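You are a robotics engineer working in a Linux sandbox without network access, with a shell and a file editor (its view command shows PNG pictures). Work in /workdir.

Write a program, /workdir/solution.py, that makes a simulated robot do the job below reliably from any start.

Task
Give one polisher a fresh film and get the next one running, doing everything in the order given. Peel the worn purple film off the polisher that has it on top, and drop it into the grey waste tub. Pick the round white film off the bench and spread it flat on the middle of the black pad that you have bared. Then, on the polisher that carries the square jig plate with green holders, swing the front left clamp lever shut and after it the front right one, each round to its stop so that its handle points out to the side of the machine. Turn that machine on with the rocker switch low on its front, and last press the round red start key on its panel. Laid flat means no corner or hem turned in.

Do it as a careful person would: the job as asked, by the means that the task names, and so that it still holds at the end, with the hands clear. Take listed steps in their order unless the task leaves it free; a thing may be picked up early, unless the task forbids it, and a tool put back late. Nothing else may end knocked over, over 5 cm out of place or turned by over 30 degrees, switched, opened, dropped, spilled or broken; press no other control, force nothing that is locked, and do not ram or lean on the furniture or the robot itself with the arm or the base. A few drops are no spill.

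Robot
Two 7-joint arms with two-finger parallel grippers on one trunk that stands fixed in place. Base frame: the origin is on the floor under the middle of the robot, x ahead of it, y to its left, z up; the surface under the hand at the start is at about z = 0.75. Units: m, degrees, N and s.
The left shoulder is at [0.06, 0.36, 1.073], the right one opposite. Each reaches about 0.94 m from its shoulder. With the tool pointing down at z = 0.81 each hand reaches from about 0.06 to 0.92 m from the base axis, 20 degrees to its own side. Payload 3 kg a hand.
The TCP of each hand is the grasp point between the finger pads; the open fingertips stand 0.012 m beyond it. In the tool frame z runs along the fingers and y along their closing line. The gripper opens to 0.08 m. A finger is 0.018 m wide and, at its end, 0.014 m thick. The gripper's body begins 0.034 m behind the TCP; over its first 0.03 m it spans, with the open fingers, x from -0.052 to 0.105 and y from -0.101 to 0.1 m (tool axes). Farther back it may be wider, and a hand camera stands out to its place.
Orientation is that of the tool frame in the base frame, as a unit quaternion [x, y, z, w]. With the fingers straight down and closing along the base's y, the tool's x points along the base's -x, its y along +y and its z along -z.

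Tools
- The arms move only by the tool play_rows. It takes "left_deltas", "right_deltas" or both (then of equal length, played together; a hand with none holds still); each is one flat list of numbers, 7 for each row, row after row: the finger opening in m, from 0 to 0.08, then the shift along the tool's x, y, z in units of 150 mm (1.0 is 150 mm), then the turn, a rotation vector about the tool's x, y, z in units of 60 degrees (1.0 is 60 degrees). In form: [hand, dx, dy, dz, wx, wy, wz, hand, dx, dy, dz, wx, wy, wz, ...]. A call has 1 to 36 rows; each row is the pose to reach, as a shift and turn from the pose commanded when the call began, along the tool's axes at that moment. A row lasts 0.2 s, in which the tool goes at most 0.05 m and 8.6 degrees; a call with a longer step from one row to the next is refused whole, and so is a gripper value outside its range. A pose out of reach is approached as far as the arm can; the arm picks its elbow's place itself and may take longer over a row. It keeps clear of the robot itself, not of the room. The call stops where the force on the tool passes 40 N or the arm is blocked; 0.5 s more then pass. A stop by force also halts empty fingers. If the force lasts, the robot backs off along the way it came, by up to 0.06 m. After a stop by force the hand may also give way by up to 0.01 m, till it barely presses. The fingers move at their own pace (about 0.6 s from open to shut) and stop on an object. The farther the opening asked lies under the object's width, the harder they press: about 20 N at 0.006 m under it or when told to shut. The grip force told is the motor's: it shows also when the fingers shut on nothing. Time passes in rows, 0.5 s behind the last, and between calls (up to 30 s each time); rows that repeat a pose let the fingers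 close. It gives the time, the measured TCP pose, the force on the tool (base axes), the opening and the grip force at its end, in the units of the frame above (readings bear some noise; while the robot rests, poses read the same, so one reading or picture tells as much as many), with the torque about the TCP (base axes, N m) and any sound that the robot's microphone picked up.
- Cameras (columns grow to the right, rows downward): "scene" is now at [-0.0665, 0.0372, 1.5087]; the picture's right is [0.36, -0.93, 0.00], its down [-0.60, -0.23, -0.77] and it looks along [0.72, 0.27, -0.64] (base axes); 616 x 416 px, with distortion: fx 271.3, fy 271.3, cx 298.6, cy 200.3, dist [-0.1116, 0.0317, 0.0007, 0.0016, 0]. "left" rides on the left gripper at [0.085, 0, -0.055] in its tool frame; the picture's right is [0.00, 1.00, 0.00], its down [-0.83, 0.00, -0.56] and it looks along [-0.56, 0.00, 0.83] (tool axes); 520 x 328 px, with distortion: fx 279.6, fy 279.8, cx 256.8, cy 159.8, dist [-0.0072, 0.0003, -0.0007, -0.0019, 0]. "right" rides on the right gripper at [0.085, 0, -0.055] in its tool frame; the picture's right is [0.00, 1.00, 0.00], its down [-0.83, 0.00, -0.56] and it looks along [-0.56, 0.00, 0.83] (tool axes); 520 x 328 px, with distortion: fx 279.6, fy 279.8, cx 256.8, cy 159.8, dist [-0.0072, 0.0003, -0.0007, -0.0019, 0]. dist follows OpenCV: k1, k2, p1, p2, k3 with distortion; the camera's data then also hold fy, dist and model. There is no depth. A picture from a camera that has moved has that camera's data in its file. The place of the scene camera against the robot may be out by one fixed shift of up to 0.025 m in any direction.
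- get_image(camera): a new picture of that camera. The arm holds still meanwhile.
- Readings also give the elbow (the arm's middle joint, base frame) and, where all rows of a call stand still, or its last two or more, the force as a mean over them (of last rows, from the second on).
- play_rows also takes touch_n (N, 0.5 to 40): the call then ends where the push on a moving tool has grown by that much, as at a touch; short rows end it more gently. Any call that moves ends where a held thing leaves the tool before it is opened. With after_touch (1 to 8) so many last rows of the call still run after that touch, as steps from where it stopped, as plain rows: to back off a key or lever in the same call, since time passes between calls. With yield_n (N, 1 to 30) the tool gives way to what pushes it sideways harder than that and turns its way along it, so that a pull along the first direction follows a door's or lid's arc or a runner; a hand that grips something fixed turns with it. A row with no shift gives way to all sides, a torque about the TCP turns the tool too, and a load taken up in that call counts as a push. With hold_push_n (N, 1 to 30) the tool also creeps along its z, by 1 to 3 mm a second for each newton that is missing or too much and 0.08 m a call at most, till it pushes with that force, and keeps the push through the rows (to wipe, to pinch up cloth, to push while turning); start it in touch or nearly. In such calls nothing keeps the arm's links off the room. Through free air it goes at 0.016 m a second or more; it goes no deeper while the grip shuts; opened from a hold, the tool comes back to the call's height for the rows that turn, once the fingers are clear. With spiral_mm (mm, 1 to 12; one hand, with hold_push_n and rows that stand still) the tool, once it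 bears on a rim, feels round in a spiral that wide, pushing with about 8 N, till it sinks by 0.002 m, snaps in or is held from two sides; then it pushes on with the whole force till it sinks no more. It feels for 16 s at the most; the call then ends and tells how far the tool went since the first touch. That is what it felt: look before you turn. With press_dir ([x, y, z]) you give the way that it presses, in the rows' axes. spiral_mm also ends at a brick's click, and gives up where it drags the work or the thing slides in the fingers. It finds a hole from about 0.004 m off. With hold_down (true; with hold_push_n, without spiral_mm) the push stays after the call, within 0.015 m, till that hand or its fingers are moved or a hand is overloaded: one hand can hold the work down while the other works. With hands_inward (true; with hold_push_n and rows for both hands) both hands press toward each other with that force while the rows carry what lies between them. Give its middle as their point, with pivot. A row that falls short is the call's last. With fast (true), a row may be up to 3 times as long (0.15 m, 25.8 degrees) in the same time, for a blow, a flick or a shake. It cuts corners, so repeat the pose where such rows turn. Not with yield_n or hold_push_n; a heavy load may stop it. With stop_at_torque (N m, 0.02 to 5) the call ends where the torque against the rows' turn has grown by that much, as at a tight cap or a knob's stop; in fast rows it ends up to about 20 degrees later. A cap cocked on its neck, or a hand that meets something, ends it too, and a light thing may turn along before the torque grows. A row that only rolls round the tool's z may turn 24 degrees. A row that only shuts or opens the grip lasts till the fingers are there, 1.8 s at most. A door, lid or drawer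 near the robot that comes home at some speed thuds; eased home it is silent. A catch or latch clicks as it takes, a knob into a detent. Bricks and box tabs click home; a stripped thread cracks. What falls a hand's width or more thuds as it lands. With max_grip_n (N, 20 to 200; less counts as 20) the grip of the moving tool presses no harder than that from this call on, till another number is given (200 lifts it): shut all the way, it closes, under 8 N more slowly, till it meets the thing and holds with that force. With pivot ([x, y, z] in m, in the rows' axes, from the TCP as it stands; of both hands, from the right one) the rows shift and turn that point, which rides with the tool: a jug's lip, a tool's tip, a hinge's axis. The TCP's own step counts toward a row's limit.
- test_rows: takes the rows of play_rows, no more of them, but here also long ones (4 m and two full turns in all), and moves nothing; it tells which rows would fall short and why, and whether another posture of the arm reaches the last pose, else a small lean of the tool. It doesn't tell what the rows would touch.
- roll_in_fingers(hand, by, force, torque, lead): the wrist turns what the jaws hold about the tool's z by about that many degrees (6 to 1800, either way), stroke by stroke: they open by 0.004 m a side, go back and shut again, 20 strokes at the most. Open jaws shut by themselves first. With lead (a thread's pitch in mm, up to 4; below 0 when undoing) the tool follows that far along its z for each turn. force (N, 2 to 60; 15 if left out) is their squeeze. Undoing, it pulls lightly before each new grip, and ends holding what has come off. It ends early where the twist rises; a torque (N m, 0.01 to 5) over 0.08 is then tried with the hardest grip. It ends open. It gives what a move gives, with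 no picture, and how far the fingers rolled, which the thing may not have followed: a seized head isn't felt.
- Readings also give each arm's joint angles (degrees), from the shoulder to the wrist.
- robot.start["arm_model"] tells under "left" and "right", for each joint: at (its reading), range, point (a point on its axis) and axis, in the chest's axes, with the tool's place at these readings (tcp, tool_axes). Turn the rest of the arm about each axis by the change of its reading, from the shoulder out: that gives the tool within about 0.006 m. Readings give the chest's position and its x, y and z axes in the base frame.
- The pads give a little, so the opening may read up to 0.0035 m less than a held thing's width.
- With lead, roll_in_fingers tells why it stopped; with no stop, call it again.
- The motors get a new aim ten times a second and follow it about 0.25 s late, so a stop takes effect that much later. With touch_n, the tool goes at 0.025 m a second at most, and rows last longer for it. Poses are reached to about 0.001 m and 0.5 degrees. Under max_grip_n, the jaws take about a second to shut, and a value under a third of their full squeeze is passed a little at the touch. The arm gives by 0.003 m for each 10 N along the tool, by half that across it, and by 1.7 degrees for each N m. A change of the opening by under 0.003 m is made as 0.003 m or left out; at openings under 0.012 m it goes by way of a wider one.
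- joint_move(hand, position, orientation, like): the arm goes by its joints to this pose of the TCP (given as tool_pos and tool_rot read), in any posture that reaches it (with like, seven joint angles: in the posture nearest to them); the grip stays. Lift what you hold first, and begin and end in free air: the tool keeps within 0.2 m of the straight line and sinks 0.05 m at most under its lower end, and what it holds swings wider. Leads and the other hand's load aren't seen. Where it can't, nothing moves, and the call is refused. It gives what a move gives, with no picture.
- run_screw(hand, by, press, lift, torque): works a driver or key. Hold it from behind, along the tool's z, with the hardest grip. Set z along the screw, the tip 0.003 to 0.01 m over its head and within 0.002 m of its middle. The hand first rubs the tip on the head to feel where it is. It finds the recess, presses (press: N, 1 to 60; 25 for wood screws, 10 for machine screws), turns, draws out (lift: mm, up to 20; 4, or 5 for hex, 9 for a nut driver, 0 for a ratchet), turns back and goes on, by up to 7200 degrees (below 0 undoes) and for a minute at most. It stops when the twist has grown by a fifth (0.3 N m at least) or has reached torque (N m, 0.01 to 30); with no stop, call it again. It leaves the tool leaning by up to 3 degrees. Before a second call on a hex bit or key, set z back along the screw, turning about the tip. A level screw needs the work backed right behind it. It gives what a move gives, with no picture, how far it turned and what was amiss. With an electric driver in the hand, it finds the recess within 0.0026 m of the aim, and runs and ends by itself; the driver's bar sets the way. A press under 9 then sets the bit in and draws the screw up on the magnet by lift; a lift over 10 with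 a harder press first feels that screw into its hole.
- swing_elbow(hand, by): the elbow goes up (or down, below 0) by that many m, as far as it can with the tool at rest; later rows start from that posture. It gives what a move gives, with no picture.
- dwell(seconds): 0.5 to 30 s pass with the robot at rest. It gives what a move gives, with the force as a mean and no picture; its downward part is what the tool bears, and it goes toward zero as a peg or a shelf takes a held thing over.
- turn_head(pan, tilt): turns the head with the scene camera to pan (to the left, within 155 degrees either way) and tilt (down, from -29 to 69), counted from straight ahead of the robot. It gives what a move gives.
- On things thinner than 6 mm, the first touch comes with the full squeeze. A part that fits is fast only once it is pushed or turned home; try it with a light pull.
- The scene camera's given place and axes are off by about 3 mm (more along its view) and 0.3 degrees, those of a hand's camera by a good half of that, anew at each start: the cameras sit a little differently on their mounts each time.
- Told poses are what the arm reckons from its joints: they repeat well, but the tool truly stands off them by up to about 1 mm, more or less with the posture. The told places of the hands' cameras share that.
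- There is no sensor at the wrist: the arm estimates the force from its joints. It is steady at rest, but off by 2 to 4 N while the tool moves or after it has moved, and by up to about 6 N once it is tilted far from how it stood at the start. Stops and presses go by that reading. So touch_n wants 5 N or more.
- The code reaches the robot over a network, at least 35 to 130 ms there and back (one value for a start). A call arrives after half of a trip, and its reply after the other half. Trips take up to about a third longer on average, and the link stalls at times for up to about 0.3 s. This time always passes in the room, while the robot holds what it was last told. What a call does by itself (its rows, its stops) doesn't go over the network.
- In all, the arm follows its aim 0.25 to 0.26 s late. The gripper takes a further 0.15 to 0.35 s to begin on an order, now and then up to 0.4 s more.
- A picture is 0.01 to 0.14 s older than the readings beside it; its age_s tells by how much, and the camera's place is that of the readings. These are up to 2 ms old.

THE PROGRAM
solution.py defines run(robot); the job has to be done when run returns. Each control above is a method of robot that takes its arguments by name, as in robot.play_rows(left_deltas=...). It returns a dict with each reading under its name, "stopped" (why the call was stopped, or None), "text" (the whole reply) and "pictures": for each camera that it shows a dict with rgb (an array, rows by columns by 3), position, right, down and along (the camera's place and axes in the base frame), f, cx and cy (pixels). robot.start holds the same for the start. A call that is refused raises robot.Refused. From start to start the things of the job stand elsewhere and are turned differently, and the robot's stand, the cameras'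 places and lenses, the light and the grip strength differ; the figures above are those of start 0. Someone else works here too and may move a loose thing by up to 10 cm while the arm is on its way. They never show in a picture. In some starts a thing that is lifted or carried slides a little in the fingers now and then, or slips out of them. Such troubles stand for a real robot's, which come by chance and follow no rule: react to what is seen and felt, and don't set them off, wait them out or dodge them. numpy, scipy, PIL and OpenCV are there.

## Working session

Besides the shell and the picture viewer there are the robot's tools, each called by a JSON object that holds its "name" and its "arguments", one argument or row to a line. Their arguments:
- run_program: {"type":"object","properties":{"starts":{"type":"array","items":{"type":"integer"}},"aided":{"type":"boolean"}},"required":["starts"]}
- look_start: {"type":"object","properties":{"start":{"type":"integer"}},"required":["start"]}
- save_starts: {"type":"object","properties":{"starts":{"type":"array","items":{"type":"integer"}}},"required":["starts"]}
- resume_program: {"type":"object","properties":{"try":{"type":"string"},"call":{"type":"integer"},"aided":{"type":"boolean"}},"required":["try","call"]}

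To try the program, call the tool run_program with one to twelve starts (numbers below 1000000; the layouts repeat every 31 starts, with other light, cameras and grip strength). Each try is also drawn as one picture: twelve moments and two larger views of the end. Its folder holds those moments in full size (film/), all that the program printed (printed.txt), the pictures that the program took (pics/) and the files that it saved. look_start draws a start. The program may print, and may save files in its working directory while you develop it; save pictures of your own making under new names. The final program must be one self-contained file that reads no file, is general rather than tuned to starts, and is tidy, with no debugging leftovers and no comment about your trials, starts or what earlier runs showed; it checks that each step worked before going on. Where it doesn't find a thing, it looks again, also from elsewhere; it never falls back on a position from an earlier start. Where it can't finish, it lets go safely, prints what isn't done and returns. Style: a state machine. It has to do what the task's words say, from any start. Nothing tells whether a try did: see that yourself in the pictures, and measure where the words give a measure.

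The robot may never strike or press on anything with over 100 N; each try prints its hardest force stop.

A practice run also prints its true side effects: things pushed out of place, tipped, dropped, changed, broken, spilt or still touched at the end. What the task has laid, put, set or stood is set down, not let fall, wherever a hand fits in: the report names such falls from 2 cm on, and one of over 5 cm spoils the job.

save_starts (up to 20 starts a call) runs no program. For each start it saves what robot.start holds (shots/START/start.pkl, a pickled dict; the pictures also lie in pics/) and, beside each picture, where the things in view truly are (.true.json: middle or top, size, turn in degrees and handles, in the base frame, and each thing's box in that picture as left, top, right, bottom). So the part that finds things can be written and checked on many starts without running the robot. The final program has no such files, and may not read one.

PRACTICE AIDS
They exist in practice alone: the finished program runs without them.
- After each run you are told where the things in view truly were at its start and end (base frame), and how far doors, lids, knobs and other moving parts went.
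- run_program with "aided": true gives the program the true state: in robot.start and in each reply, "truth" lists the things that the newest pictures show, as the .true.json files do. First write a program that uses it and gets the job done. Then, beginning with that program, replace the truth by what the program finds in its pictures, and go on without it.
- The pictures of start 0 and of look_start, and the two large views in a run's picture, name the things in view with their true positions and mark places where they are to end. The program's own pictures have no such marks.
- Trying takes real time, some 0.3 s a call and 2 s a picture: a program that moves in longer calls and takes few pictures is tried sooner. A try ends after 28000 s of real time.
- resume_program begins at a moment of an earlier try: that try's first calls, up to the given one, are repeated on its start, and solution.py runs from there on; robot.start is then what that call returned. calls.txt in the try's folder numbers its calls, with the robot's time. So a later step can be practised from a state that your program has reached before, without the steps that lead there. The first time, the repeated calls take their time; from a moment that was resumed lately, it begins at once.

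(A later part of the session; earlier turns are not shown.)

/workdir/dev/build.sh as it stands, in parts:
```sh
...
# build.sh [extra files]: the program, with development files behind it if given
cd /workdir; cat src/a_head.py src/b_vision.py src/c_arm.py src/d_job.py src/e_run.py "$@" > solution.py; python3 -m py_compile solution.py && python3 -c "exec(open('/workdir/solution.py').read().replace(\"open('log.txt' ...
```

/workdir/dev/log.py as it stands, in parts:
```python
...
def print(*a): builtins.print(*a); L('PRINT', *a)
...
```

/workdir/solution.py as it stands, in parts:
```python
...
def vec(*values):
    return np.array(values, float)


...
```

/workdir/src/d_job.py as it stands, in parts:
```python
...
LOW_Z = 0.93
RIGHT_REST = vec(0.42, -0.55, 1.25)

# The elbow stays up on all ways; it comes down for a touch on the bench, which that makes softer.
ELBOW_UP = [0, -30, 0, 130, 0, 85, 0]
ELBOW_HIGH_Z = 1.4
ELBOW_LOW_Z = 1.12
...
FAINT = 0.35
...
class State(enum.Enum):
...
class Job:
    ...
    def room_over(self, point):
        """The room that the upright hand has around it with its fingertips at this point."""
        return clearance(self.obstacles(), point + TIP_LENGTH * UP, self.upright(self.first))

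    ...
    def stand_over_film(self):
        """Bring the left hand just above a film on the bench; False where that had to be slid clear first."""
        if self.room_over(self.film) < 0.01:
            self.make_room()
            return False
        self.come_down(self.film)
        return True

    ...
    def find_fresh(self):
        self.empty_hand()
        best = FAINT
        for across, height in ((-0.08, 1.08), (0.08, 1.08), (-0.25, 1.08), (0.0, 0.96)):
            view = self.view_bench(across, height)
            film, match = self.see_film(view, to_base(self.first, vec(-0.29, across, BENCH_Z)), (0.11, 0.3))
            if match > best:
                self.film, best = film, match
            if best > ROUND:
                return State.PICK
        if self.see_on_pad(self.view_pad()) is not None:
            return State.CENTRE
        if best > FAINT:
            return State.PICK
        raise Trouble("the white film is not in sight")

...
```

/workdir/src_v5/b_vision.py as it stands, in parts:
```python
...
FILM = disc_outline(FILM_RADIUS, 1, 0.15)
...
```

View /workdir/runs/061_start205/film.png

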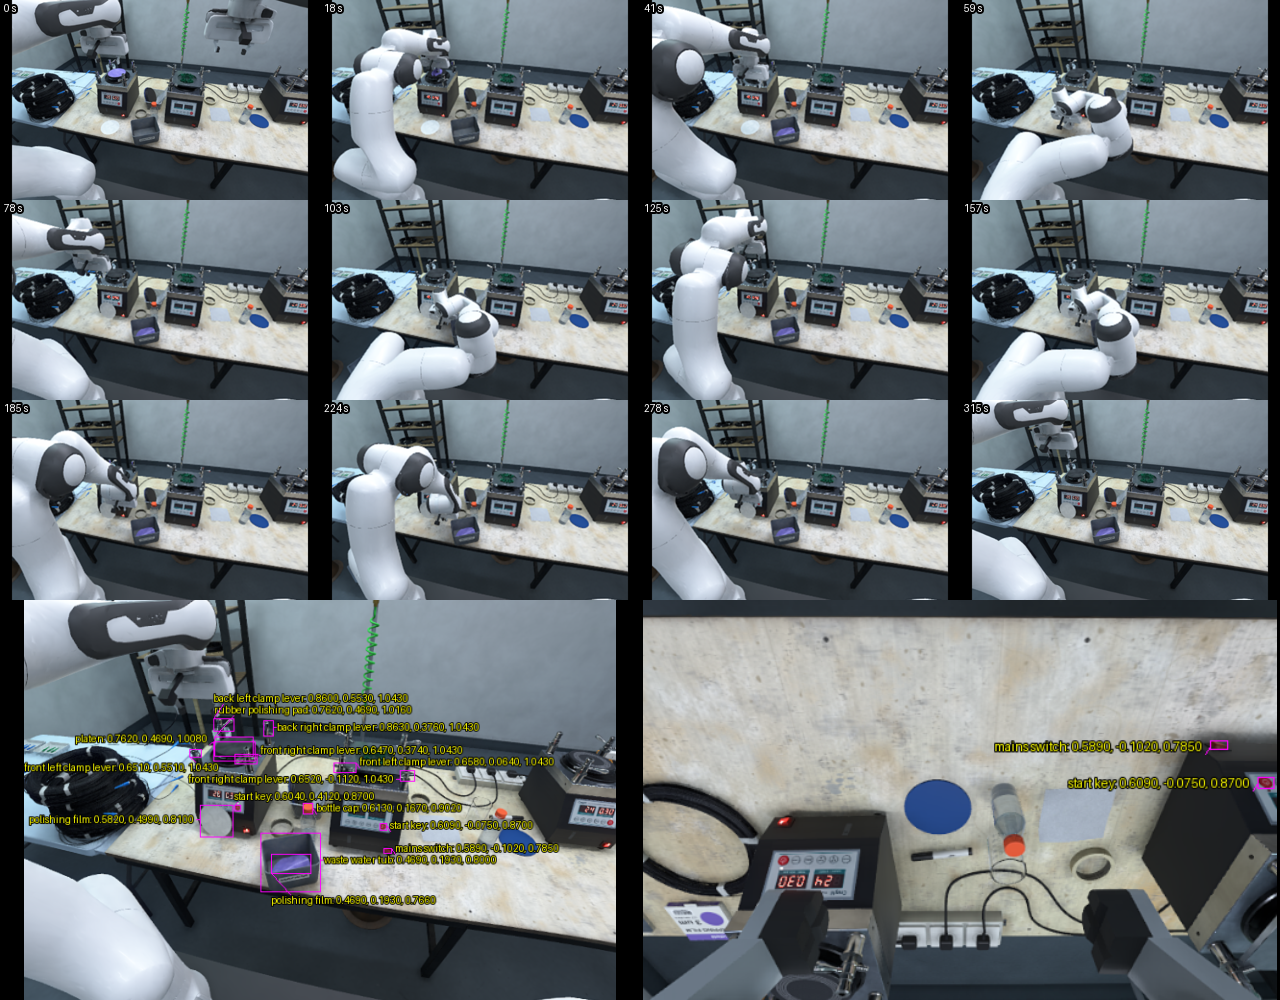

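```bash
cd /workdir; echo "205 after the slip:"; sed -n '/made slip/,$p' runs/061_start205/log.txt | grep 'STATE\|FIT' | head -24 | cut -c1-110
echo; echo "best FILM match in each first find_fresh, runs 040-057:"; python3 - <<'E'
import glob,re
out=[]
for f in sorted(glob.glob('/workdir/runs/0[45]*_start*/log.txt')):
    t=open(f).read()
    m=re.search(r'STATE find_fresh.*?\n(.*?)STATE',t,re.S)
    if not m: continue
    ms=[float(x) for x in re.findall(r'FIT FILM.*?match (\d\.\d+)',m.group(1))]
    if ms: out.append((max(ms),len(ms),f.split('/')[-2]))
out.sort(); print(len(out)); print(out[:12])
E
echo; grep -h 'FIT TUB' runs/051_start108/log.txt runs/056_start108/log.txt | cut -c1-110
```

```text
205 after the slip:
STATE centre t=73
  FIT FILM [0.7456 0.4985 1.019  0.    ] match 0.20 err [163.6  -0.5]
STATE find_fresh t=76
  FIT FILM [0.5467 0.3152 0.75   0.    ] match 0.50 err [ 77.7 122.2]
  FIT FILM [0.5446 0.3121 0.75   0.    ] match 0.54 err [ 75.6 119.1]
  FIT FILM [0.5352 0.0682 0.75   0.    ] match 0.53 err [  66.2 -124.8]
  FIT FILM [0.5458 0.3138 0.75   0.    ] match 0.54 err [ 76.8 120.8]
STATE pick t=90
STATE find_fresh t=108
  FIT FILM [0.5469 0.3146 0.75   0.    ] match 0.50 err [ 77.9 121.6]
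  FIT FILM [0.5447 0.312  0.75   0.    ] match 0.54 err [ 75.7 119. ]
  FIT FILM [0.528  0.0671 0.75   0.    ] match 0.46 err [  59.  -125.9]
  FIT FILM [0.5466 0.315  0.75   0.    ] match 0.55 err [ 77.6 122. ]
STATE pick t=125
STATE find_fresh t=137
  FIT FILM [0.5465 0.3152 0.75   0.    ] match 0.50 err [ 77.5 122.2]
  FIT FILM [0.5449 0.3124 0.75   0.    ] match 0.54 err [ 75.9 119.4]
  FIT FILM [0.5281 0.062  0.75   0.    ] match 0.48 err [  59.1 -131. ]
  FIT FILM [0.5462 0.314  0.75   0.    ] match 0.55 err [ 77.2 121. ]
STATE pick t=150
STATE find_fresh t=165
  FIT FILM [0.5461 0.3152 0.75   0.    ] match 0.49 err [ 77.1 122.2]
  FIT FILM [0.5443 0.3117 0.75   0.    ] match 0.53 err [ 75.3 118.7]
  FIT FILM [0.5347 0.0689 0.75   0.    ] match 0.51 err [  65.7 -124.1]

best FILM match in each first find_fresh, runs 040-057:
28
[(0.64, 1, '040_start219'), (0.71, 1, '040_start228'), (0.89, 1, '040_start221'), (0.92, 1, '040_start95'), (0.95, 1, '040_start102'), (0.95, 1, '043_start221'), (0.95, 1, '056_start260'), (0.96, 1, '043_start223'), (0.96, 1, '043_start86'), (0.96, 1, '051_start117'), (0.96, 1, '051_start93'), (0.97, 1, '051_start118')]

  FIT TUB [ 0.482   0.156   0.85   89.2696] match 0.88 err [ 1. -1.] yaw 0.3
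  FIT TUB [ 0.482  0.157  0.85  88.759] match 0.61 err [1. 0.] yaw -0.2
  FIT TUB [  0.4764   0.1229   0.85   104.8508] match 0.74 err [ 0.4 -0.1] yaw -0.1
  FIT TUB [ 0.4819  0.1557  0.85   89.0793] match 0.92 err [ 0.9 -1.3] yaw 0.1
  FIT TUB [ 0.4815  0.1569  0.85   88.3426] match 0.77 err [ 0.5 -0.1] yaw -0.7
  FIT TUB [ 0.4815  0.156   0.85   89.232 ] match 0.86 err [ 0.5 -1. ] yaw 0.2
```

```bash
cd /workdir; python3 - <<'E'
def sub(f, a, b):
    s = open(f).read(); assert s.count(a) == 1, (f, a, s.count(a)); open(f, 'w').write(s.replace(a, b))
sub('src/d_job.py', """        if best > FAINT:
            return State.PICK
""", """        # A faint outline is worth a look from close by, but is too unsure to be slid along the bench.
        if best > FAINT and self.room_over(self.film) >= LEAST_ROOM:
            return State.PICK
""")
sub('src/d_job.py', "        if self.room_over(self.film) < 0.01:\n", "        if self.room_over(self.film) < LEAST_ROOM:\n")
sub('src/d_job.py', "RIGHT_REST = vec(0.42, -0.55, 1.25)\n", "RIGHT_REST = vec(0.42, -0.55, 1.25)\n\n# The room that the hand needs around it to work a film on the bench.\nLEAST_ROOM = 0.01\n")
E
dev/build.sh; cp solution.py dev/clean_v6.py; diff dev/clean_v5.py solution.py; awk 'length > 120' solution.py
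```

```text
built
343a344,346
> # The room that the hand needs around it to work a film on the bench.
> LEAST_ROOM = 0.01
> 
614c617
<         if self.room_over(self.film) < 0.01:
---
>         if self.room_over(self.film) < LEAST_ROOM:
780c783,784
<         if best > FAINT:
---
>         # A faint outline is worth a look from close by, but is too unsure to be slid along the bench.
>         if best > FAINT and self.room_over(self.film) >= LEAST_ROOM:
```

{"name": "run_program", "arguments": {
  "starts": [324,325,326,327,328,329,330,331]
}}

```text
start 324: the program ran to its end; ended at 157 s after 95 calls; force stops 0; side effects: none; picture: runs/062_start324/film.png
truly, at the start (base frame, m): polishing film middle [0.712, 0.469, 1.019], its own corners [[0.667, 0.514, 1.019], [0.667, 0.424, 1.019], [0.757, 0.424, 1.019], [0.757, 0.514, 1.019]], 100% lying open; waste water tub middle [0.411, 0.208, 0.8], turned -3.0 degrees; polishing film middle [0.44, 0.45, 0.75], its own corners [[0.395, 0.495, 0.75], [0.395, 0.405, 0.75], [0.485, 0.405, 0.75], [0.485, 0.495, 0.75]], 100% lying open; first polisher pad seat top [0.712, 0.469, 1.019], turned -90.0 degrees; front left clamp lever middle [0.608, 0.064, 1.043], turned to 115.0 degrees (shut 0.0, open 115.0); front right clamp lever middle [0.602, -0.112, 1.043], turned to 115.0 degrees (shut 0.0, open 115.0); mains switch middle [0.539, -0.102, 0.785], turned to -12.0 degrees (shut -12.0, open 12.0); start key middle [0.559, -0.075, 0.87], slid to -0.0 (shut 0.0, open 0.001); front right clamp lever middle [0.597, 0.374, 1.043], turned to 112.0 degrees (shut 0.0, open 115.0); green-holder polishing jig middle [0.711, -0.022, 1.029], turned -91.0 degrees; front left clamp lever middle [0.601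, 0.551, 1.043], turned to 115.0 degrees (shut 0.0, open 115.0); rubber polishing pad middle [0.712, 0.469, 1.016], turned -90.0 degrees; back right clamp lever middle [0.801, -0.131, 1.043], turned to 0.0 degrees (shut 0.0, open 115.0); platen middle [0.712, 0.469, 1.008], turned to -0.0 degrees (shut 0.0, open 360.0); clear key middle [0.559, -0.053, 0.87], slid to -0.0 (shut 0.0, open 0.001); jog key middle [0.56, -0.03, 0.87], slid to -0.0 (shut 0.0, open 0.001)
truly, at the end (base frame, m): polishing film middle [0.411, 0.21, 0.765], its own corners [[0.371, 0.257, 0.761], [0.365, 0.17, 0.756], [0.454, 0.167, 0.754], [0.458, 0.25, 0.779]], 100% lying open; waste water tub middle [0.411, 0.208, 0.8], turned -3.0 degrees; polishing film middle [0.71, 0.471, 1.019], its own corners [[0.659, 0.508, 1.021], [0.673, 0.419, 1.019], [0.762, 0.433, 1.019], [0.748, 0.522, 1.019]], 100% lying open; first polisher pad seat top [0.712, 0.469, 1.019], turned -90.0 degrees; front left clamp lever middle [0.614, 0.086, 1.043], turned to 0.0 degrees (shut 0.0, open 115.0); front right clamp lever middle [0.619, -0.129, 1.043], turned to 0.0 degrees (shut 0.0, open 115.0); mains switch middle [0.539, -0.102, 0.785], turned to 12.0 degrees (shut -12.0, open 12.0); start key middle [0.559, -0.075, 0.87], slid to -0.0 (shut 0.0, open 0.001); front right clamp lever middle [0.597, 0.374, 1.043], turned to 112.0 degrees (shut 0.0, open 115.0); front left clamp lever middle [0.601, 0.551, 1.043], turned to 115.0 degrees (shut 0.0, open 115.0); rubber polishing pad middle [0.712, 0.469, 1.016], turned -90.0 degrees; platen middle [0.712, 0.469, 1.008], turned to 0.0 degrees (shut 0.0, open 360.0); start key middle [0.554, 0.412, 0.87], slid to -0.0 (shut 0.0, open 0.001); jog key middle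 [0.554, 0.456, 0.87], slid to -0.0 (shut 0.0, open 0.001); down key middle [0.554, 0.479, 0.87], slid to -0.0 (shut 0.0, open 0.001); back right clamp lever middle [0.813, 0.376, 1.043], turned to 115.0 degrees (shut 0.0, open 115.0)
truly, parts that move: front left clamp lever turns from 0 (shut) to 115 (open) degrees: 115 at the start, -0 to 115 on the way, 0 at the end; front right clamp lever turns from 0 (shut) to 115 (open) degrees: 115 at the start, -0 to 115 on the way, 0 at the end; mains switch turns from -12 (shut) to 12 (open) degrees: -12 at the start, -12 to 12 on the way, 12 at the end; start key slides from 0 (shut) to 1 (open) mm: -0 at the start, -0 to 1.2 on the way, -0 at the end; front right clamp lever turns from 0 (shut) to 115 (open) degrees: 112 at the start, 112 to 112 on the way, 112 at the end; front left clamp lever turns from 0 (shut) to 115 (open) degrees: 115 at the start, 115 to 115 on the way, 115 at the end; back right clamp lever turns from 0 (shut) to 115 (open) degrees: 0 at the start, 0 to 115 on the way, 115 at the end; platen turns from 0 (shut) to 360 (open) degrees: -0 at the start, -5919.7 to -0 on the way, 0 at the end
The job is done.

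start 325: the program ran to its end; ended at 198 s after 114 calls; force stops 0; side effects: none; picture: runs/062_start325/film.png
truly, at the start (base frame, m): polishing film middle [0.762, 0.469, 1.019], its own corners [[0.717, 0.514, 1.019], [0.717, 0.424, 1.019], [0.807, 0.424, 1.019], [0.807, 0.514, 1.019]], 100% lying open; waste water tub middle [0.481, 0.157, 0.8], turned -91.0 degrees; polishing film middle [0.49, 0.45, 0.75], its own corners [[0.445, 0.495, 0.75], [0.445, 0.405, 0.75], [0.535, 0.405, 0.75], [0.535, 0.495, 0.75]], 100% lying open; first polisher pad seat top [0.762, 0.469, 1.019], turned -90.0 degrees; front left clamp lever middle [0.658, 0.064, 1.043], turned to 115.0 degrees (shut 0.0, open 115.0); front right clamp lever middle [0.652, -0.112, 1.043], turned to 115.0 degrees (shut 0.0, open 115.0); mains switch middle [0.589, -0.102, 0.785], turned to -12.0 degrees (shut -12.0, open 12.0); start key middle [0.609, -0.075, 0.87], slid to -0.0 (shut 0.0, open 0.001); front right clamp lever middle [0.647, 0.374, 1.043], turned to 112.0 degrees (shut 0.0, open 115.0); front left clamp lever middle [0.651, 0.551, 1.043], turned to 115.0 degrees (shut 0.0, open 115.0); green-holder polishing jig middle [0.761, -0.023, 1.029], turned -91.0 degrees; rubber polishing pad middle [0.762, 0.469, 1.016], turned -90.0 degrees; platen middle [0.762, 0.469, 1.008], turned to -0.0 degrees (shut 0.0, open 360.0); platen middle [0.768, -0.02, 1.008], turned to 0.0 degrees (shut 0.0, open 360.0); start key middle [0.604, 0.411, 0.87], slid to -0.0 (shut 0.0, open 0.001); clear key middle [0.604, 0.434, 0.87], slid to -0.0 (shut 0.0, open 0.001)
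truly, at the end (base frame, m): polishing film middle [0.48, 0.148, 0.779], its own corners [[0.427, 0.151, 0.754], [0.473, 0.089, 0.768], [0.54, 0.142, 0.786], [0.488, 0.209, 0.782]], 92% lying open; waste water tub middle [0.481, 0.157, 0.8], turned -91.0 degrees; polishing film middle [0.764, 0.471, 1.019], its own corners [[0.715, 0.511, 1.019], [0.724, 0.421, 1.019], [0.813, 0.43, 1.019], [0.804, 0.52, 1.019]], 100% lying open; first polisher pad seat top [0.762, 0.469, 1.019], turned -90.0 degrees; front left clamp lever middle [0.664, 0.086, 1.043], turned to 0.0 degrees (shut 0.0, open 115.0); front right clamp lever middle [0.669, -0.129, 1.043], turned to 0.0 degrees (shut 0.0, open 115.0); mains switch middle [0.589, -0.102, 0.785], turned to 12.0 degrees (shut -12.0, open 12.0); start key middle [0.609, -0.075, 0.87], slid to -0.0 (shut 0.0, open 0.001); front right clamp lever middle [0.647, 0.374, 1.043], turned to 112.0 degrees (shut 0.0, open 115.0); front left clamp lever middle [0.651, 0.551, 1.043], turned to 115.0 degrees (shut 0.0, open 115.0); rubber polishing pad middle [0.762, 0.469, 1.016], turned -90.0 degrees; platen middle [0.762, 0.469, 1.008], turned to -0.0 degrees (shut 0.0, open 360.0); start key middle [0.604, 0.411, 0.87], slid to -0.0 (shut 0.0, open 0.001); back right clamp lever middle [0.863, 0.375, 1.043], turned to 115.0 degrees (shut 0.0, open 115.0); back left clamp lever middle [0.861, 0.552, 1.043], turned to 115.0 degrees (shut 0.0, open 115.0); bottle cap middle [0.613, 0.167, 0.902], turned -70.0 degrees
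truly, parts that move: front left clamp lever turns from 0 (shut) to 115 (open) degrees: 115 at the start, -0 to 115 on the way, 0 at the end; front right clamp lever turns from 0 (shut) to 115 (open) degrees: 115 at the start, -0 to 115 on the way, 0 at the end; mains switch turns from -12 (shut) to 12 (open) degrees: -12 at the start, -12 to 12 on the way, 12 at the end; start key slides from 0 (shut) to 1 (open) mm: -0 at the start, -0 to 1.2 on the way, -0 at the end; front right clamp lever turns from 0 (shut) to 115 (open) degrees: 112 at the start, 112 to 112 on the way, 112 at the end; front left clamp lever turns from 0 (shut) to 115 (open) degrees: 115 at the start, 115 to 115 on the way, 115 at the end; platen turns from 0 (shut) to 360 (open) degrees: -0 at the start, -0 to -0 on the way, -0 at the end; platen turns from 0 (shut) to 360 (open) degrees: 0 at the start, 0 to 0 on the way, 0 at the end
The job is done.

start 326: the program ran to its end; ended at 186 s after 115 calls; force stops 0; side effects: none; picture: runs/062_start326/film.png
truly, at the start (base frame, m): polishing film middle [0.712, 0.419, 1.019], its own corners [[0.667, 0.464, 1.019], [0.667, 0.374, 1.019], [0.757, 0.374, 1.019], [0.757, 0.464, 1.019]], 100% lying open; waste water tub middle [0.421, 0.194, 0.8], turned 93.0 degrees; polishing film middle [0.44, 0.4, 0.75], its own corners [[0.395, 0.445, 0.75], [0.395, 0.355, 0.75], [0.485, 0.355, 0.75], [0.485, 0.445, 0.75]], 100% lying open; first polisher pad seat top [0.712, 0.419, 1.019], turned -90.0 degrees; front left clamp lever middle [0.608, 0.014, 1.043], turned to 115.0 degrees (shut 0.0, open 115.0); front right clamp lever middle [0.602, -0.162, 1.043], turned to 115.0 degrees (shut 0.0, open 115.0);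 mains switch middle [0.539, -0.152, 0.785], turned to -12.0 degrees (shut -12.0, open 12.0); start key middle [0.559, -0.125, 0.87], slid to -0.0 (shut 0.0, open 0.001); front right clamp lever middle [0.597, 0.324, 1.043], turned to 112.0 degrees (shut 0.0, open 115.0); front left clamp lever middle [0.601, 0.501, 1.043], turned to 115.0 degrees (shut 0.0, open 115.0); green-holder polishing jig middle [0.711, -0.073, 1.029], turned -91.0 degrees; rubber polishing pad middle [0.712, 0.419, 1.016], turned -90.0 degrees; platen middle [0.712, 0.419, 1.008], turned to -0.0 degrees (shut 0.0, open 360.0); back right clamp lever middle [0.801, -0.181, 1.043], turned to 0.0 degrees (shut 0.0, open 115.0); platen middle [0.718, -0.07, 1.008], turned to 0.0 degrees (shut 0.0, open 360.0); back right clamp lever middle [0.813, 0.325, 1.043], turned to 115.0 degrees (shut 0.0, open 115.0)
truly, at the end (base frame, m): polishing film middle [0.421, 0.194, 0.773], its own corners [[0.422, 0.249, 0.754], [0.363, 0.196, 0.755], [0.426, 0.134, 0.767], [0.481, 0.192, 0.788]], 94% lying open; waste water tub middle [0.421, 0.194, 0.8], turned 93.0 degrees; polishing film middle [0.71, 0.42, 1.019], its own corners [[0.662, 0.461, 1.019], [0.668, 0.372, 1.019], [0.758, 0.378, 1.019], [0.752, 0.467, 1.019]], 100% lying open; first polisher pad seat top [0.712, 0.419, 1.019], turned -90.0 degrees; front left clamp lever middle [0.614, 0.036, 1.043], turned to 0.0 degrees (shut 0.0, open 115.0); front right clamp lever middle [0.619, -0.179, 1.043], turned to 0.0 degrees (shut 0.0, open 115.0); mains switch middle [0.539, -0.152, 0.785], turned to 12.0 degrees (shut -12.0, open 12.0); start key middle [0.559, -0.125, 0.87], slid to -0.0 (shut 0.0, open 0.001); front right clamp lever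 middle [0.597, 0.324, 1.043], turned to 112.0 degrees (shut 0.0, open 115.0); front left clamp lever middle [0.601, 0.501, 1.043], turned to 115.0 degrees (shut 0.0, open 115.0); rubber polishing pad middle [0.712, 0.419, 1.016], turned -90.0 degrees; platen middle [0.712, 0.419, 1.008], turned to 0.0 degrees (shut 0.0, open 360.0); back right clamp lever middle [0.813, 0.325, 1.043], turned to 115.0 degrees (shut 0.0, open 115.0); back left clamp lever middle [0.811, 0.502, 1.043], turned to 115.0 degrees (shut 0.0, open 115.0); bottle cap middle [0.66, -0.505, 0.902], turned -70.0 degrees; bottle cap middle [0.563, 0.117, 0.902], turned -70.0 degrees
truly, parts that move: front left clamp lever turns from 0 (shut) to 115 (open) degrees: 115 at the start, -0 to 115 on the way, 0 at the end; front right clamp lever turns from 0 (shut) to 115 (open) degrees: 115 at the start, -0 to 115 on the way, 0 at the end; mains switch turns from -12 (shut) to 12 (open) degrees: -12 at the start, -12 to 12 on the way, 12 at the end; start key slides from 0 (shut) to 1 (open) mm: -0 at the start, -0 to 1.2 on the way, -0 at the end; front right clamp lever turns from 0 (shut) to 115 (open) degrees: 112 at the start, 112 to 112 on the way, 112 at the end; front left clamp lever turns from 0 (shut) to 115 (open) degrees: 115 at the start, 115 to 115 on the way, 115 at the end; platen turns from 0 (shut) to 360 (open) degrees: -0 at the start, -0 to -0 on the way, -0 at the end; back right clamp lever turns from 0 (shut) to 115 (open) degrees: 0 at the start, 0 to 0 on the way, 0 at the end
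The job is done.

start 327: the program ran to its end; ended at 172 s after 104 calls; force stops 0; side effects: none; picture: runs/062_start327/film.png
truly, at the start (base frame, m): polishing film middle [0.712, 0.469, 1.019], its own corners [[0.667, 0.514, 1.019], [0.667, 0.424, 1.019], [0.757, 0.424, 1.019], [0.757, 0.514, 1.019]], 100% lying open; waste water tub middle [0.426, 0.205, 0.8], turned -172.0 degrees; polishing film middle [0.44, 0.45, 0.75], its own corners [[0.395, 0.495, 0.75], [0.395, 0.405, 0.75], [0.485, 0.405, 0.75], [0.485, 0.495, 0.75]], 100% lying open; first polisher pad seat top [0.712, 0.469, 1.019], turned -90.0 degrees; front left clamp lever middle [0.608, 0.064, 1.043], turned to 115.0 degrees (shut 0.0, open 115.0); front right clamp lever middle [0.602, -0.112, 1.043], turned to 115.0 degrees (shut 0.0, open 115.0); mains switch middle [0.539, -0.102, 0.785], turned to -12.0 degrees (shut -12.0, open 12.0); start key middle [0.559, -0.075, 0.87], slid to -0.0 (shut 0.0, open 0.001); front right clamp lever middle [0.597, 0.374, 1.043], turned to 112.0 degrees (shut 0.0, open 115.0); front left clamp lever middle [0.601, 0.551, 1.043], turned to 115.0 degrees (shut 0.0, open 115.0); green-holder polishing jig middle [0.711, -0.023, 1.029], turned -91.0 degrees; rubber polishing pad middle [0.712, 0.469, 1.016], turned -90.0 degrees; platen middle [0.712, 0.469, 1.008], turned to -0.0 degrees (shut 0.0, open 360.0); back right clamp lever middle [0.801, -0.131, 1.043], turned to 0.0 degrees (shut 0.0, open 115.0)
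truly, at the end (base frame, m): polishing film middle [0.427, 0.204, 0.765], its own corners [[0.38, 0.24, 0.766], [0.386, 0.163, 0.774], [0.47, 0.163, 0.754], [0.467, 0.248, 0.754]], 92% lying open; waste water tub middle [0.426, 0.205, 0.8], turned -172.0 degrees; polishing film middle [0.711, 0.469, 1.019], its own corners [[0.66, 0.506, 1.019], [0.674, 0.417, 1.019], [0.763, 0.431, 1.019], [0.749, 0.52, 1.019]], 100% lying open; first polisher pad seat top [0.712, 0.469, 1.019], turned -90.0 degrees; front left clamp lever middle [0.614, 0.086, 1.043], turned to 0.0 degrees (shut 0.0, open 115.0); front right clamp lever middle [0.619, -0.129, 1.043], turned to 0.0 degrees (shut 0.0, open 115.0); mains switch middle [0.539, -0.102, 0.785], turned to 12.0 degrees (shut -12.0, open 12.0); start key middle [0.559, -0.075, 0.87], slid to -0.0 (shut 0.0, open 0.001); front right clamp lever middle [0.597, 0.374, 1.043], turned to 112.0 degrees (shut 0.0, open 115.0); front left clamp lever middle [0.601, 0.551, 1.043], turned to 115.0 degrees (shut 0.0, open 115.0); rubber polishing pad middle [0.712, 0.469, 1.016], turned -90.0 degrees; platen middle [0.712, 0.469, 1.008], turned to -0.0 degrees (shut 0.0, open 360.0); start key middle [0.554, 0.411, 0.87], slid to -0.0 (shut 0.0, open 0.001); back right clamp lever middle [0.813, 0.375, 1.043], turned to 115.0 degrees (shut 0.0, open 115.0); back left clamp lever middle [0.811, 0.552, 1.043], turned to 115.0 degrees (shut 0.0, open 115.0); bottle cap middle [0.66, -0.455, 0.902], turned -70.0 degrees
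truly, parts that move: front left clamp lever turns from 0 (shut) to 115 (open) degrees: 115 at the start, -0 to 115 on the way, 0 at the end; front right clamp lever turns from 0 (shut) to 115 (open) degrees: 115 at the start, -0 to 115 on the way, 0 at the end; mains switch turns from -12 (shut) to 12 (open) degrees: -12 at the start, -12 to 12 on the way, 12 at the end; start key slides from 0 (shut) to 1 (open) mm: -0 at the start, -0 to 1.2 on the way, -0 at the end; front right clamp lever turns from 0 (shut) to 115 (open) degrees: 112 at the start, 112 to 112 on the way, 112 at the end; front left clamp lever turns from 0 (shut) to 115 (open) degrees: 115 at the start, 115 to 115 on the way, 115 at the end; platen turns from 0 (shut) to 360 (open) degrees: -0 at the start, -6795.4 to -0 on the way, -0 at the end; back right clamp lever turns from 0 (shut) to 115 (open) degrees: 0 at the start, 0 to 115 on the way, 115 at the end
The job is done.

start 328: the program ran to its end; ended at 168 s after 105 calls; force stops 0; side effects: none; picture: runs/062_start328/film.png
truly, at the start (base frame, m): polishing film middle [0.712, 0.419, 1.019], its own corners [[0.667, 0.464, 1.019], [0.667, 0.374, 1.019], [0.757, 0.374, 1.019], [0.757, 0.464, 1.019]], 100% lying open; waste water tub middle [0.425, 0.137, 0.8], turned 4.0 degrees; polishing film middle [0.44, 0.4, 0.75], its own corners [[0.395, 0.445, 0.75], [0.395, 0.355, 0.75], [0.485, 0.355, 0.75], [0.485, 0.445, 0.75]], 100% lying open; first polisher pad seat top [0.712, 0.419, 1.019], turned -90.0 degrees; front left clamp lever middle [0.608, 0.014, 1.043], turned to 115.0 degrees (shut 0.0, open 115.0); front right clamp lever middle [0.602, -0.162, 1.043], turned to 115.0 degrees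 (shut 0.0, open 115.0); mains switch middle [0.539, -0.152, 0.785], turned to -12.0 degrees (shut -12.0, open 12.0); start key middle [0.559, -0.125, 0.87], slid to -0.0 (shut 0.0, open 0.001); front right clamp lever middle [0.597, 0.324, 1.043], turned to 112.0 degrees (shut 0.0, open 115.0); front left clamp lever middle [0.601, 0.501, 1.043], turned to 115.0 degrees (shut 0.0, open 115.0); rubber polishing pad middle [0.712, 0.419, 1.016], turned -90.0 degrees; platen middle [0.712, 0.419, 1.008], turned to -0.0 degrees (shut 0.0, open 360.0); back right clamp lever middle [0.813, 0.325, 1.043], turned to 115.0 degrees (shut 0.0, open 115.0); green-holder polishing jig middle [0.711, -0.073, 1.029], turned -91.0 degrees; back left clamp lever middle [0.811, 0.502, 1.043], turned to 115.0 degrees (shut 0.0, open 115.0); bottle cap middle [0.563, 0.117, 0.902], turned -70.0 degrees
truly, at the end (base frame, m): polishing film middle [0.426, 0.137, 0.766], its own corners [[0.384, 0.181, 0.767], [0.38, 0.098, 0.757], [0.469, 0.095, 0.755], [0.472, 0.178, 0.765]], 98% lying open; waste water tub middle [0.425, 0.137, 0.8], turned 4.0 degrees; polishing film middle [0.716, 0.416, 1.019], its own corners [[0.667, 0.457, 1.019], [0.676, 0.367, 1.019], [0.765, 0.376, 1.02], [0.757, 0.465, 1.019]], 100% lying open; first polisher pad seat top [0.712, 0.419, 1.019], turned -90.0 degrees; front left clamp lever middle [0.614, 0.036, 1.043], turned to 0.0 degrees (shut 0.0, open 115.0); front right clamp lever middle [0.619, -0.179, 1.043], turned to 0.0 degrees (shut 0.0, open 115.0); mains switch middle [0.539, -0.152, 0.785], turned to 12.0 degrees (shut -12.0, open 12.0); start key middle [0.559, -0.125, 0.87], slid to -0.0 (shut 0.0, open 0.001); front right clamp lever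 middle [0.597, 0.324, 1.043], turned to 112.0 degrees (shut 0.0, open 115.0); front left clamp lever middle [0.601, 0.501, 1.043], turned to 115.0 degrees (shut 0.0, open 115.0); rubber polishing pad middle [0.712, 0.419, 1.016], turned -90.0 degrees; platen middle [0.712, 0.419, 1.008], turned to -0.0 degrees (shut 0.0, open 360.0); start key middle [0.554, 0.361, 0.87], slid to -0.0 (shut 0.0, open 0.001); clear key middle [0.554, 0.384, 0.87], slid to -0.0 (shut 0.0, open 0.001); jog key middle [0.554, 0.406, 0.87], slid to -0.0 (shut 0.0, open 0.001); down key middle [0.554, 0.429, 0.87], slid to -0.0 (shut 0.0, open 0.001)
truly, parts that move: front left clamp lever turns from 0 (shut) to 115 (open) degrees: 115 at the start, -0 to 115 on the way, 0 at the end; front right clamp lever turns from 0 (shut) to 115 (open) degrees: 115 at the start, -0 to 115 on the way, 0 at the end; mains switch turns from -12 (shut) to 12 (open) degrees: -12 at the start, -12 to 12 on the way, 12 at the end; start key slides from 0 (shut) to 1 (open) mm: -0 at the start, -0 to 1.2 on the way, -0 at the end; front right clamp lever turns from 0 (shut) to 115 (open) degrees: 112 at the start, 112 to 112 on the way, 112 at the end; front left clamp lever turns from 0 (shut) to 115 (open) degrees: 115 at the start, 115 to 115 on the way, 115 at the end; platen turns from 0 (shut) to 360 (open) degrees: -0 at the start, -6632.6 to -0 on the way, -0 at the end; back right clamp lever turns from 0 (shut) to 115 (open) degrees: 115 at the start, 0 to 115 on the way, 0 at the end
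The job is done.

start 329: the program ran to its end; ended at 173 s after 106 calls; force stops 0; side effects: none; picture: runs/062_start329/film.png
truly, at the start (base frame, m): polishing film middle [0.762, 0.469, 1.019], its own corners [[0.717, 0.514, 1.019], [0.717, 0.424, 1.019], [0.807, 0.424, 1.019], [0.807, 0.514, 1.019]], 100% lying open; waste water tub middle [0.469, 0.193, 0.8], turned -65.0 degrees; polishing film middle [0.49, 0.45, 0.75], its own corners [[0.445, 0.495, 0.75], [0.445, 0.405, 0.75], [0.535, 0.405, 0.75], [0.535, 0.495, 0.75]], 100% lying open; first polisher pad seat top [0.762, 0.469, 1.019], turned -90.0 degrees; front left clamp lever middle [0.658, 0.064, 1.043], turned to 115.0 degrees (shut 0.0, open 115.0); front right clamp lever middle [0.652, -0.112, 1.043], turned to 115.0 degrees (shut 0.0, open 115.0); mains switch middle [0.589, -0.102, 0.785], turned to -12.0 degrees (shut -12.0, open 12.0); start key middle [0.609, -0.075, 0.87], slid to -0.0 (shut 0.0, open 0.001); front right clamp lever middle [0.647, 0.374, 1.043], turned to 112.0 degrees (shut 0.0, open 115.0); green-holder polishing jig middle [0.761, -0.023, 1.029], turned -91.0 degrees; back right clamp lever middle [0.851, -0.131, 1.043], turned to 0.0 degrees (shut 0.0, open 115.0); front left clamp lever middle [0.651, 0.551, 1.043], turned to 115.0 degrees (shut 0.0, open 115.0); bottle cap middle [0.613, 0.167, 0.902], turned -70.0 degrees; clear key middle [0.609, -0.053, 0.87], slid to -0.0 (shut 0.0, open 0.001)
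truly, at the end (base frame, m): polishing film middle [0.465, 0.201, 0.764], its own corners [[0.458, 0.259, 0.754], [0.405, 0.2, 0.76], [0.472, 0.143, 0.756], [0.525, 0.202, 0.758]], 97% lying open; waste water tub middle [0.469, 0.193, 0.8], turned -65.0 degrees; polishing film middle [0.761, 0.47, 1.02], its own corners [[0.72, 0.518, 1.019], [0.714, 0.429, 1.019], [0.803, 0.422, 1.019], [0.809, 0.511, 1.019]], 100% lying open; first polisher pad seat top [0.762, 0.469, 1.019], turned -90.0 degrees; front left clamp lever middle [0.664, 0.086, 1.043], turned to 0.0 degrees (shut 0.0, open 115.0); front right clamp lever middle [0.669, -0.129, 1.043], turned to 0.0 degrees (shut 0.0, open 115.0); mains switch middle [0.589, -0.102, 0.785], turned to 12.0 degrees (shut -12.0, open 12.0); start key middle [0.609, -0.075, 0.87], slid to -0.0 (shut 0.0, open 0.001); front right clamp lever middle [0.647, 0.374, 1.043], turned to 112.0 degrees (shut 0.0, open 115.0); front left clamp lever middle [0.651, 0.551, 1.043], turned to 115.0 degrees (shut 0.0, open 115.0); rubber polishing pad middle [0.762, 0.469, 1.016], turned -90.0 degrees; platen middle [0.762, 0.469, 1.008], turned to 0.0 degrees (shut 0.0, open 360.0); start key middle [0.604, 0.411, 0.87], slid to -0.0 (shut 0.0, open 0.001); clear key middle [0.604, 0.434, 0.87], slid to -0.0 (shut 0.0, open 0.001); down key middle [0.604, 0.479, 0.87], slid to -0.0 (shut 0.0, open 0.001); back right clamp lever middle [0.863, 0.375, 1.043], turned to 115.0 degrees (shut 0.0, open 115.0)
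truly, parts that move: front left clamp lever turns from 0 (shut) to 115 (open) degrees: 115 at the start, -0 to 115 on the way, 0 at the end; front right clamp lever turns from 0 (shut) to 115 (open) degrees: 115 at the start, -0 to 115 on the way, 0 at the end; mains switch turns from -12 (shut) to 12 (open) degrees: -12 at the start, -12 to 12 on the way, 12 at the end; start key slides from 0 (shut) to 1 (open) mm: -0 at the start, -0 to 1.2 on the way, -0 at the end; front right clamp lever turns from 0 (shut) to 115 (open) degrees: 112 at the start, 112 to 112 on the way, 112 at the end; back right clamp lever turns from 0 (shut) to 115 (open) degrees: 0 at the start, 0 to 115 on the way, 115 at the end; front left clamp lever turns from 0 (shut) to 115 (open) degrees: 115 at the start, 115 to 115 on the way, 115 at the end; clear key slides from 0 (shut) to 1 (open) mm: -0 at the start, -0 to -0 on the way, -0 at the end
The job is done.

start 330: the program ran to its end; ended at 186 s after 118 calls; force stops 0; side effects: none; picture: runs/062_start330/film.png
truly, at the start (base frame, m): polishing film middle [0.712, 0.369, 1.019], its own corners [[0.667, 0.414, 1.019], [0.667, 0.324, 1.019], [0.757, 0.324, 1.019], [0.757, 0.414, 1.019]], 100% lying open; waste water tub middle [0.42, 0.169, 0.8], turned -17.0 degrees; polishing film middle [0.44, 0.35, 0.75], its own corners [[0.395, 0.395, 0.75], [0.395, 0.305, 0.75], [0.485, 0.305, 0.75], [0.485, 0.395, 0.75]], 100% lying open; first polisher pad seat top [0.712, 0.369, 1.019], turned -90.0 degrees; front left clamp lever middle [0.608, -0.036, 1.043], turned to 115.0 degrees (shut 0.0, open 115.0); front right clamp lever middle [0.602, -0.212, 1.043], turned to 115.0 degrees (shut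 0.0, open 115.0); mains switch middle [0.539, -0.202, 0.785], turned to -12.0 degrees (shut -12.0, open 12.0); start key middle [0.559, -0.175, 0.87], slid to -0.0 (shut 0.0, open 0.001); front right clamp lever middle [0.597, 0.274, 1.043], turned to 112.0 degrees (shut 0.0, open 115.0); front left clamp lever middle [0.601, 0.451, 1.043], turned to 115.0 degrees (shut 0.0, open 115.0); green-holder polishing jig middle [0.711, -0.123, 1.029], turned -91.0 degrees; platen middle [0.718, -0.12, 1.008], turned to 0.0 degrees (shut 0.0, open 360.0); rubber polishing pad middle [0.712, 0.369, 1.016], turned -90.0 degrees; platen middle [0.712, 0.369, 1.008], turned to -0.0 degrees (shut 0.0, open 360.0); back right clamp lever middle [0.801, -0.231, 1.043], turned to 0.0 degrees (shut 0.0, open 115.0); back right clamp lever middle [0.813, 0.275, 1.043], turned to 115.0 degrees (shut 0.0, open 115.0)
truly, at the end (base frame, m): polishing film middle [0.419, 0.169, 0.766], its own corners [[0.386, 0.217, 0.754], [0.365, 0.141, 0.765], [0.45, 0.12, 0.754], [0.473, 0.198, 0.76]], 99% lying open; waste water tub middle [0.42, 0.169, 0.8], turned -17.0 degrees; polishing film middle [0.711, 0.37, 1.019], its own corners [[0.667, 0.416, 1.019], [0.665, 0.326, 1.019], [0.755, 0.324, 1.019], [0.757, 0.414, 1.019]], 100% lying open; first polisher pad seat top [0.712, 0.369, 1.019], turned -90.0 degrees; front left clamp lever middle [0.614, -0.014, 1.043], turned to 0.0 degrees (shut 0.0, open 115.0); front right clamp lever middle [0.619, -0.229, 1.043], turned to 0.0 degrees (shut 0.0, open 115.0); mains switch middle [0.539, -0.202, 0.785], turned to 12.0 degrees (shut -12.0, open 12.0); start key middle [0.559, -0.175, 0.87], slid to -0.0 (shut 0.0, open 0.001); front right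 clamp lever middle [0.597, 0.274, 1.043], turned to 112.0 degrees (shut 0.0, open 115.0); front left clamp lever middle [0.601, 0.451, 1.043], turned to 115.0 degrees (shut 0.0, open 115.0); rubber polishing pad middle [0.712, 0.369, 1.016], turned -90.0 degrees; platen middle [0.712, 0.369, 1.008], turned to 0.0 degrees (shut 0.0, open 360.0); start key middle [0.554, 0.311, 0.87], slid to -0.0 (shut 0.0, open 0.001); back right clamp lever middle [0.813, 0.275, 1.043], turned to 115.0 degrees (shut 0.0, open 115.0); back left clamp lever middle [0.811, 0.452, 1.043], turned to 115.0 degrees (shut 0.0, open 115.0); bottle cap middle [0.66, -0.555, 0.902], turned -70.0 degrees
truly, parts that move: front left clamp lever turns from 0 (shut) to 115 (open) degrees: 115 at the start, -0 to 115 on the way, 0 at the end; front right clamp lever turns from 0 (shut) to 115 (open) degrees: 115 at the start, -0 to 115 on the way, 0 at the end; mains switch turns from -12 (shut) to 12 (open) degrees: -12 at the start, -12 to 12 on the way, 12 at the end; start key slides from 0 (shut) to 1 (open) mm: -0 at the start, -0 to 1.2 on the way, -0 at the end; front right clamp lever turns from 0 (shut) to 115 (open) degrees: 112 at the start, 112 to 112 on the way, 112 at the end; front left clamp lever turns from 0 (shut) to 115 (open) degrees: 115 at the start, 115 to 115 on the way, 115 at the end; platen turns from 0 (shut) to 360 (open) degrees: 0 at the start, 0 to 0 on the way, 0 at the end; platen turns from 0 (shut) to 360 (open) degrees: -0 at the start, -0 to -0 on the way, -0 at the end
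The job is done.

start 331: the program ran to its end; ended at 156 s after 96 calls; force stops 0; side effects: none; picture: runs/062_start331/film.png
truly, at the start (base frame, m): polishing film middle [0.662, 0.419, 1.019], its own corners [[0.617, 0.464, 1.019], [0.617, 0.374, 1.019], [0.707, 0.374, 1.019], [0.707, 0.464, 1.019]], 100% lying open; waste water tub middle [0.369, 0.157, 0.8], turned -70.0 degrees; polishing film middle [0.39, 0.4, 0.75], its own corners [[0.345, 0.445, 0.75], [0.345, 0.355, 0.75], [0.435, 0.355, 0.75], [0.435, 0.445, 0.75]], 100% lying open; first polisher pad seat top [0.662, 0.419, 1.019], turned -90.0 degrees; front left clamp lever middle [0.558, 0.014, 1.043], turned to 115.0 degrees (shut 0.0, open 115.0); front right clamp lever middle [0.552, -0.162, 1.043], turned to 115.0 degrees (shut 0.0, open 115.0); mains switch middle [0.489, -0.152, 0.785], turned to -12.0 degrees (shut -12.0, open 12.0); start key middle [0.509, -0.125, 0.87], slid to -0.0 (shut 0.0, open 0.001); front right clamp lever middle [0.547, 0.324, 1.043], turned to 112.0 degrees (shut 0.0, open 115.0); front left clamp lever middle [0.551, 0.501, 1.043], turned to 115.0 degrees (shut 0.0, open 115.0); rubber polishing pad middle [0.662, 0.419, 1.016], turned -90.0 degrees; platen middle [0.662, 0.419, 1.008], turned to -0.0 degrees (shut 0.0, open 360.0); back right clamp lever middle [0.763, 0.325, 1.043], turned to 115.0 degrees (shut 0.0, open 115.0); green-holder polishing jig middle [0.661, -0.073, 1.029], turned -91.0 degrees; back left clamp lever middle [0.761, 0.502, 1.043], turned to 115.0 degrees (shut 0.0, open 115.0); platen middle [0.668, -0.07, 1.008], turned to 0.0 degrees (shut 0.0, open 360.0)
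truly, at the end (base frame, m): polishing film middle [0.368, 0.151, 0.765], its own corners [[0.372, 0.212, 0.757], [0.31, 0.157, 0.784], [0.361, 0.091, 0.754], [0.43, 0.144, 0.755]], 100% lying open; waste water tub middle [0.369, 0.157, 0.8], turned -70.0 degrees; polishing film middle [0.661, 0.42, 1.019], its own corners [[0.616, 0.464, 1.019], [0.617, 0.375, 1.019], [0.706, 0.375, 1.019], [0.706, 0.465, 1.019]], 100% lying open; first polisher pad seat top [0.662, 0.419, 1.019], turned -90.0 degrees; front left clamp lever middle [0.564, 0.036, 1.043], turned to 0.0 degrees (shut 0.0, open 115.0); front right clamp lever middle [0.569, -0.179, 1.043], turned to 0.0 degrees (shut 0.0, open 115.0); mains switch middle [0.489, -0.152, 0.785], turned to 12.0 degrees (shut -12.0, open 12.0); start key middle [0.509, -0.125, 0.87], slid to -0.0 (shut 0.0, open 0.001); front right clamp lever middle [0.547, 0.324, 1.043], turned to 112.0 degrees (shut 0.0, open 115.0); front left clamp lever middle [0.551, 0.501, 1.043], turned to 115.0 degrees (shut 0.0, open 115.0); rubber polishing pad middle [0.662, 0.419, 1.016], turned -90.0 degrees; platen middle [0.662, 0.419, 1.008], turned to 0.0 degrees (shut 0.0, open 360.0); start key middle [0.504, 0.361, 0.87], slid to -0.0 (shut 0.0, open 0.001); bottle cap middle [0.61, -0.505, 0.902], turned -70.0 degrees; back right clamp lever middle [0.763, 0.325, 1.043], turned to 115.0 degrees (shut 0.0, open 115.0); back left clamp lever middle [0.761, 0.502, 1.043], turned to 115.0 degrees (shut 0.0, open 115.0)
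truly, parts that move: front left clamp lever turns from 0 (shut) to 115 (open) degrees: 115 at the start, -0 to 115 on the way, 0 at the end; front right clamp lever turns from 0 (shut) to 115 (open) degrees: 115 at the start, -0 to 115 on the way, 0 at the end; mains switch turns from -12 (shut) to 12 (open) degrees: -12 at the start, -12 to 12 on the way, 12 at the end; start key slides from 0 (shut) to 1 (open) mm: -0 at the start, -0 to 1.2 on the way, -0 at the end; front right clamp lever turns from 0 (shut) to 115 (open) degrees: 112 at the start, 112 to 112 on the way, 112 at the end; front left clamp lever turns from 0 (shut) to 115 (open) degrees: 115 at the start, 115 to 115 on the way, 115 at the end; platen turns from 0 (shut) to 360 (open) degrees: -0 at the start, -0 to -0 on the way, -0 at the end; back right clamp lever turns from 0 (shut) to 115 (open) degrees: 115 at the start, 0 to 115 on the way, 115 at the end
The job is done.
```

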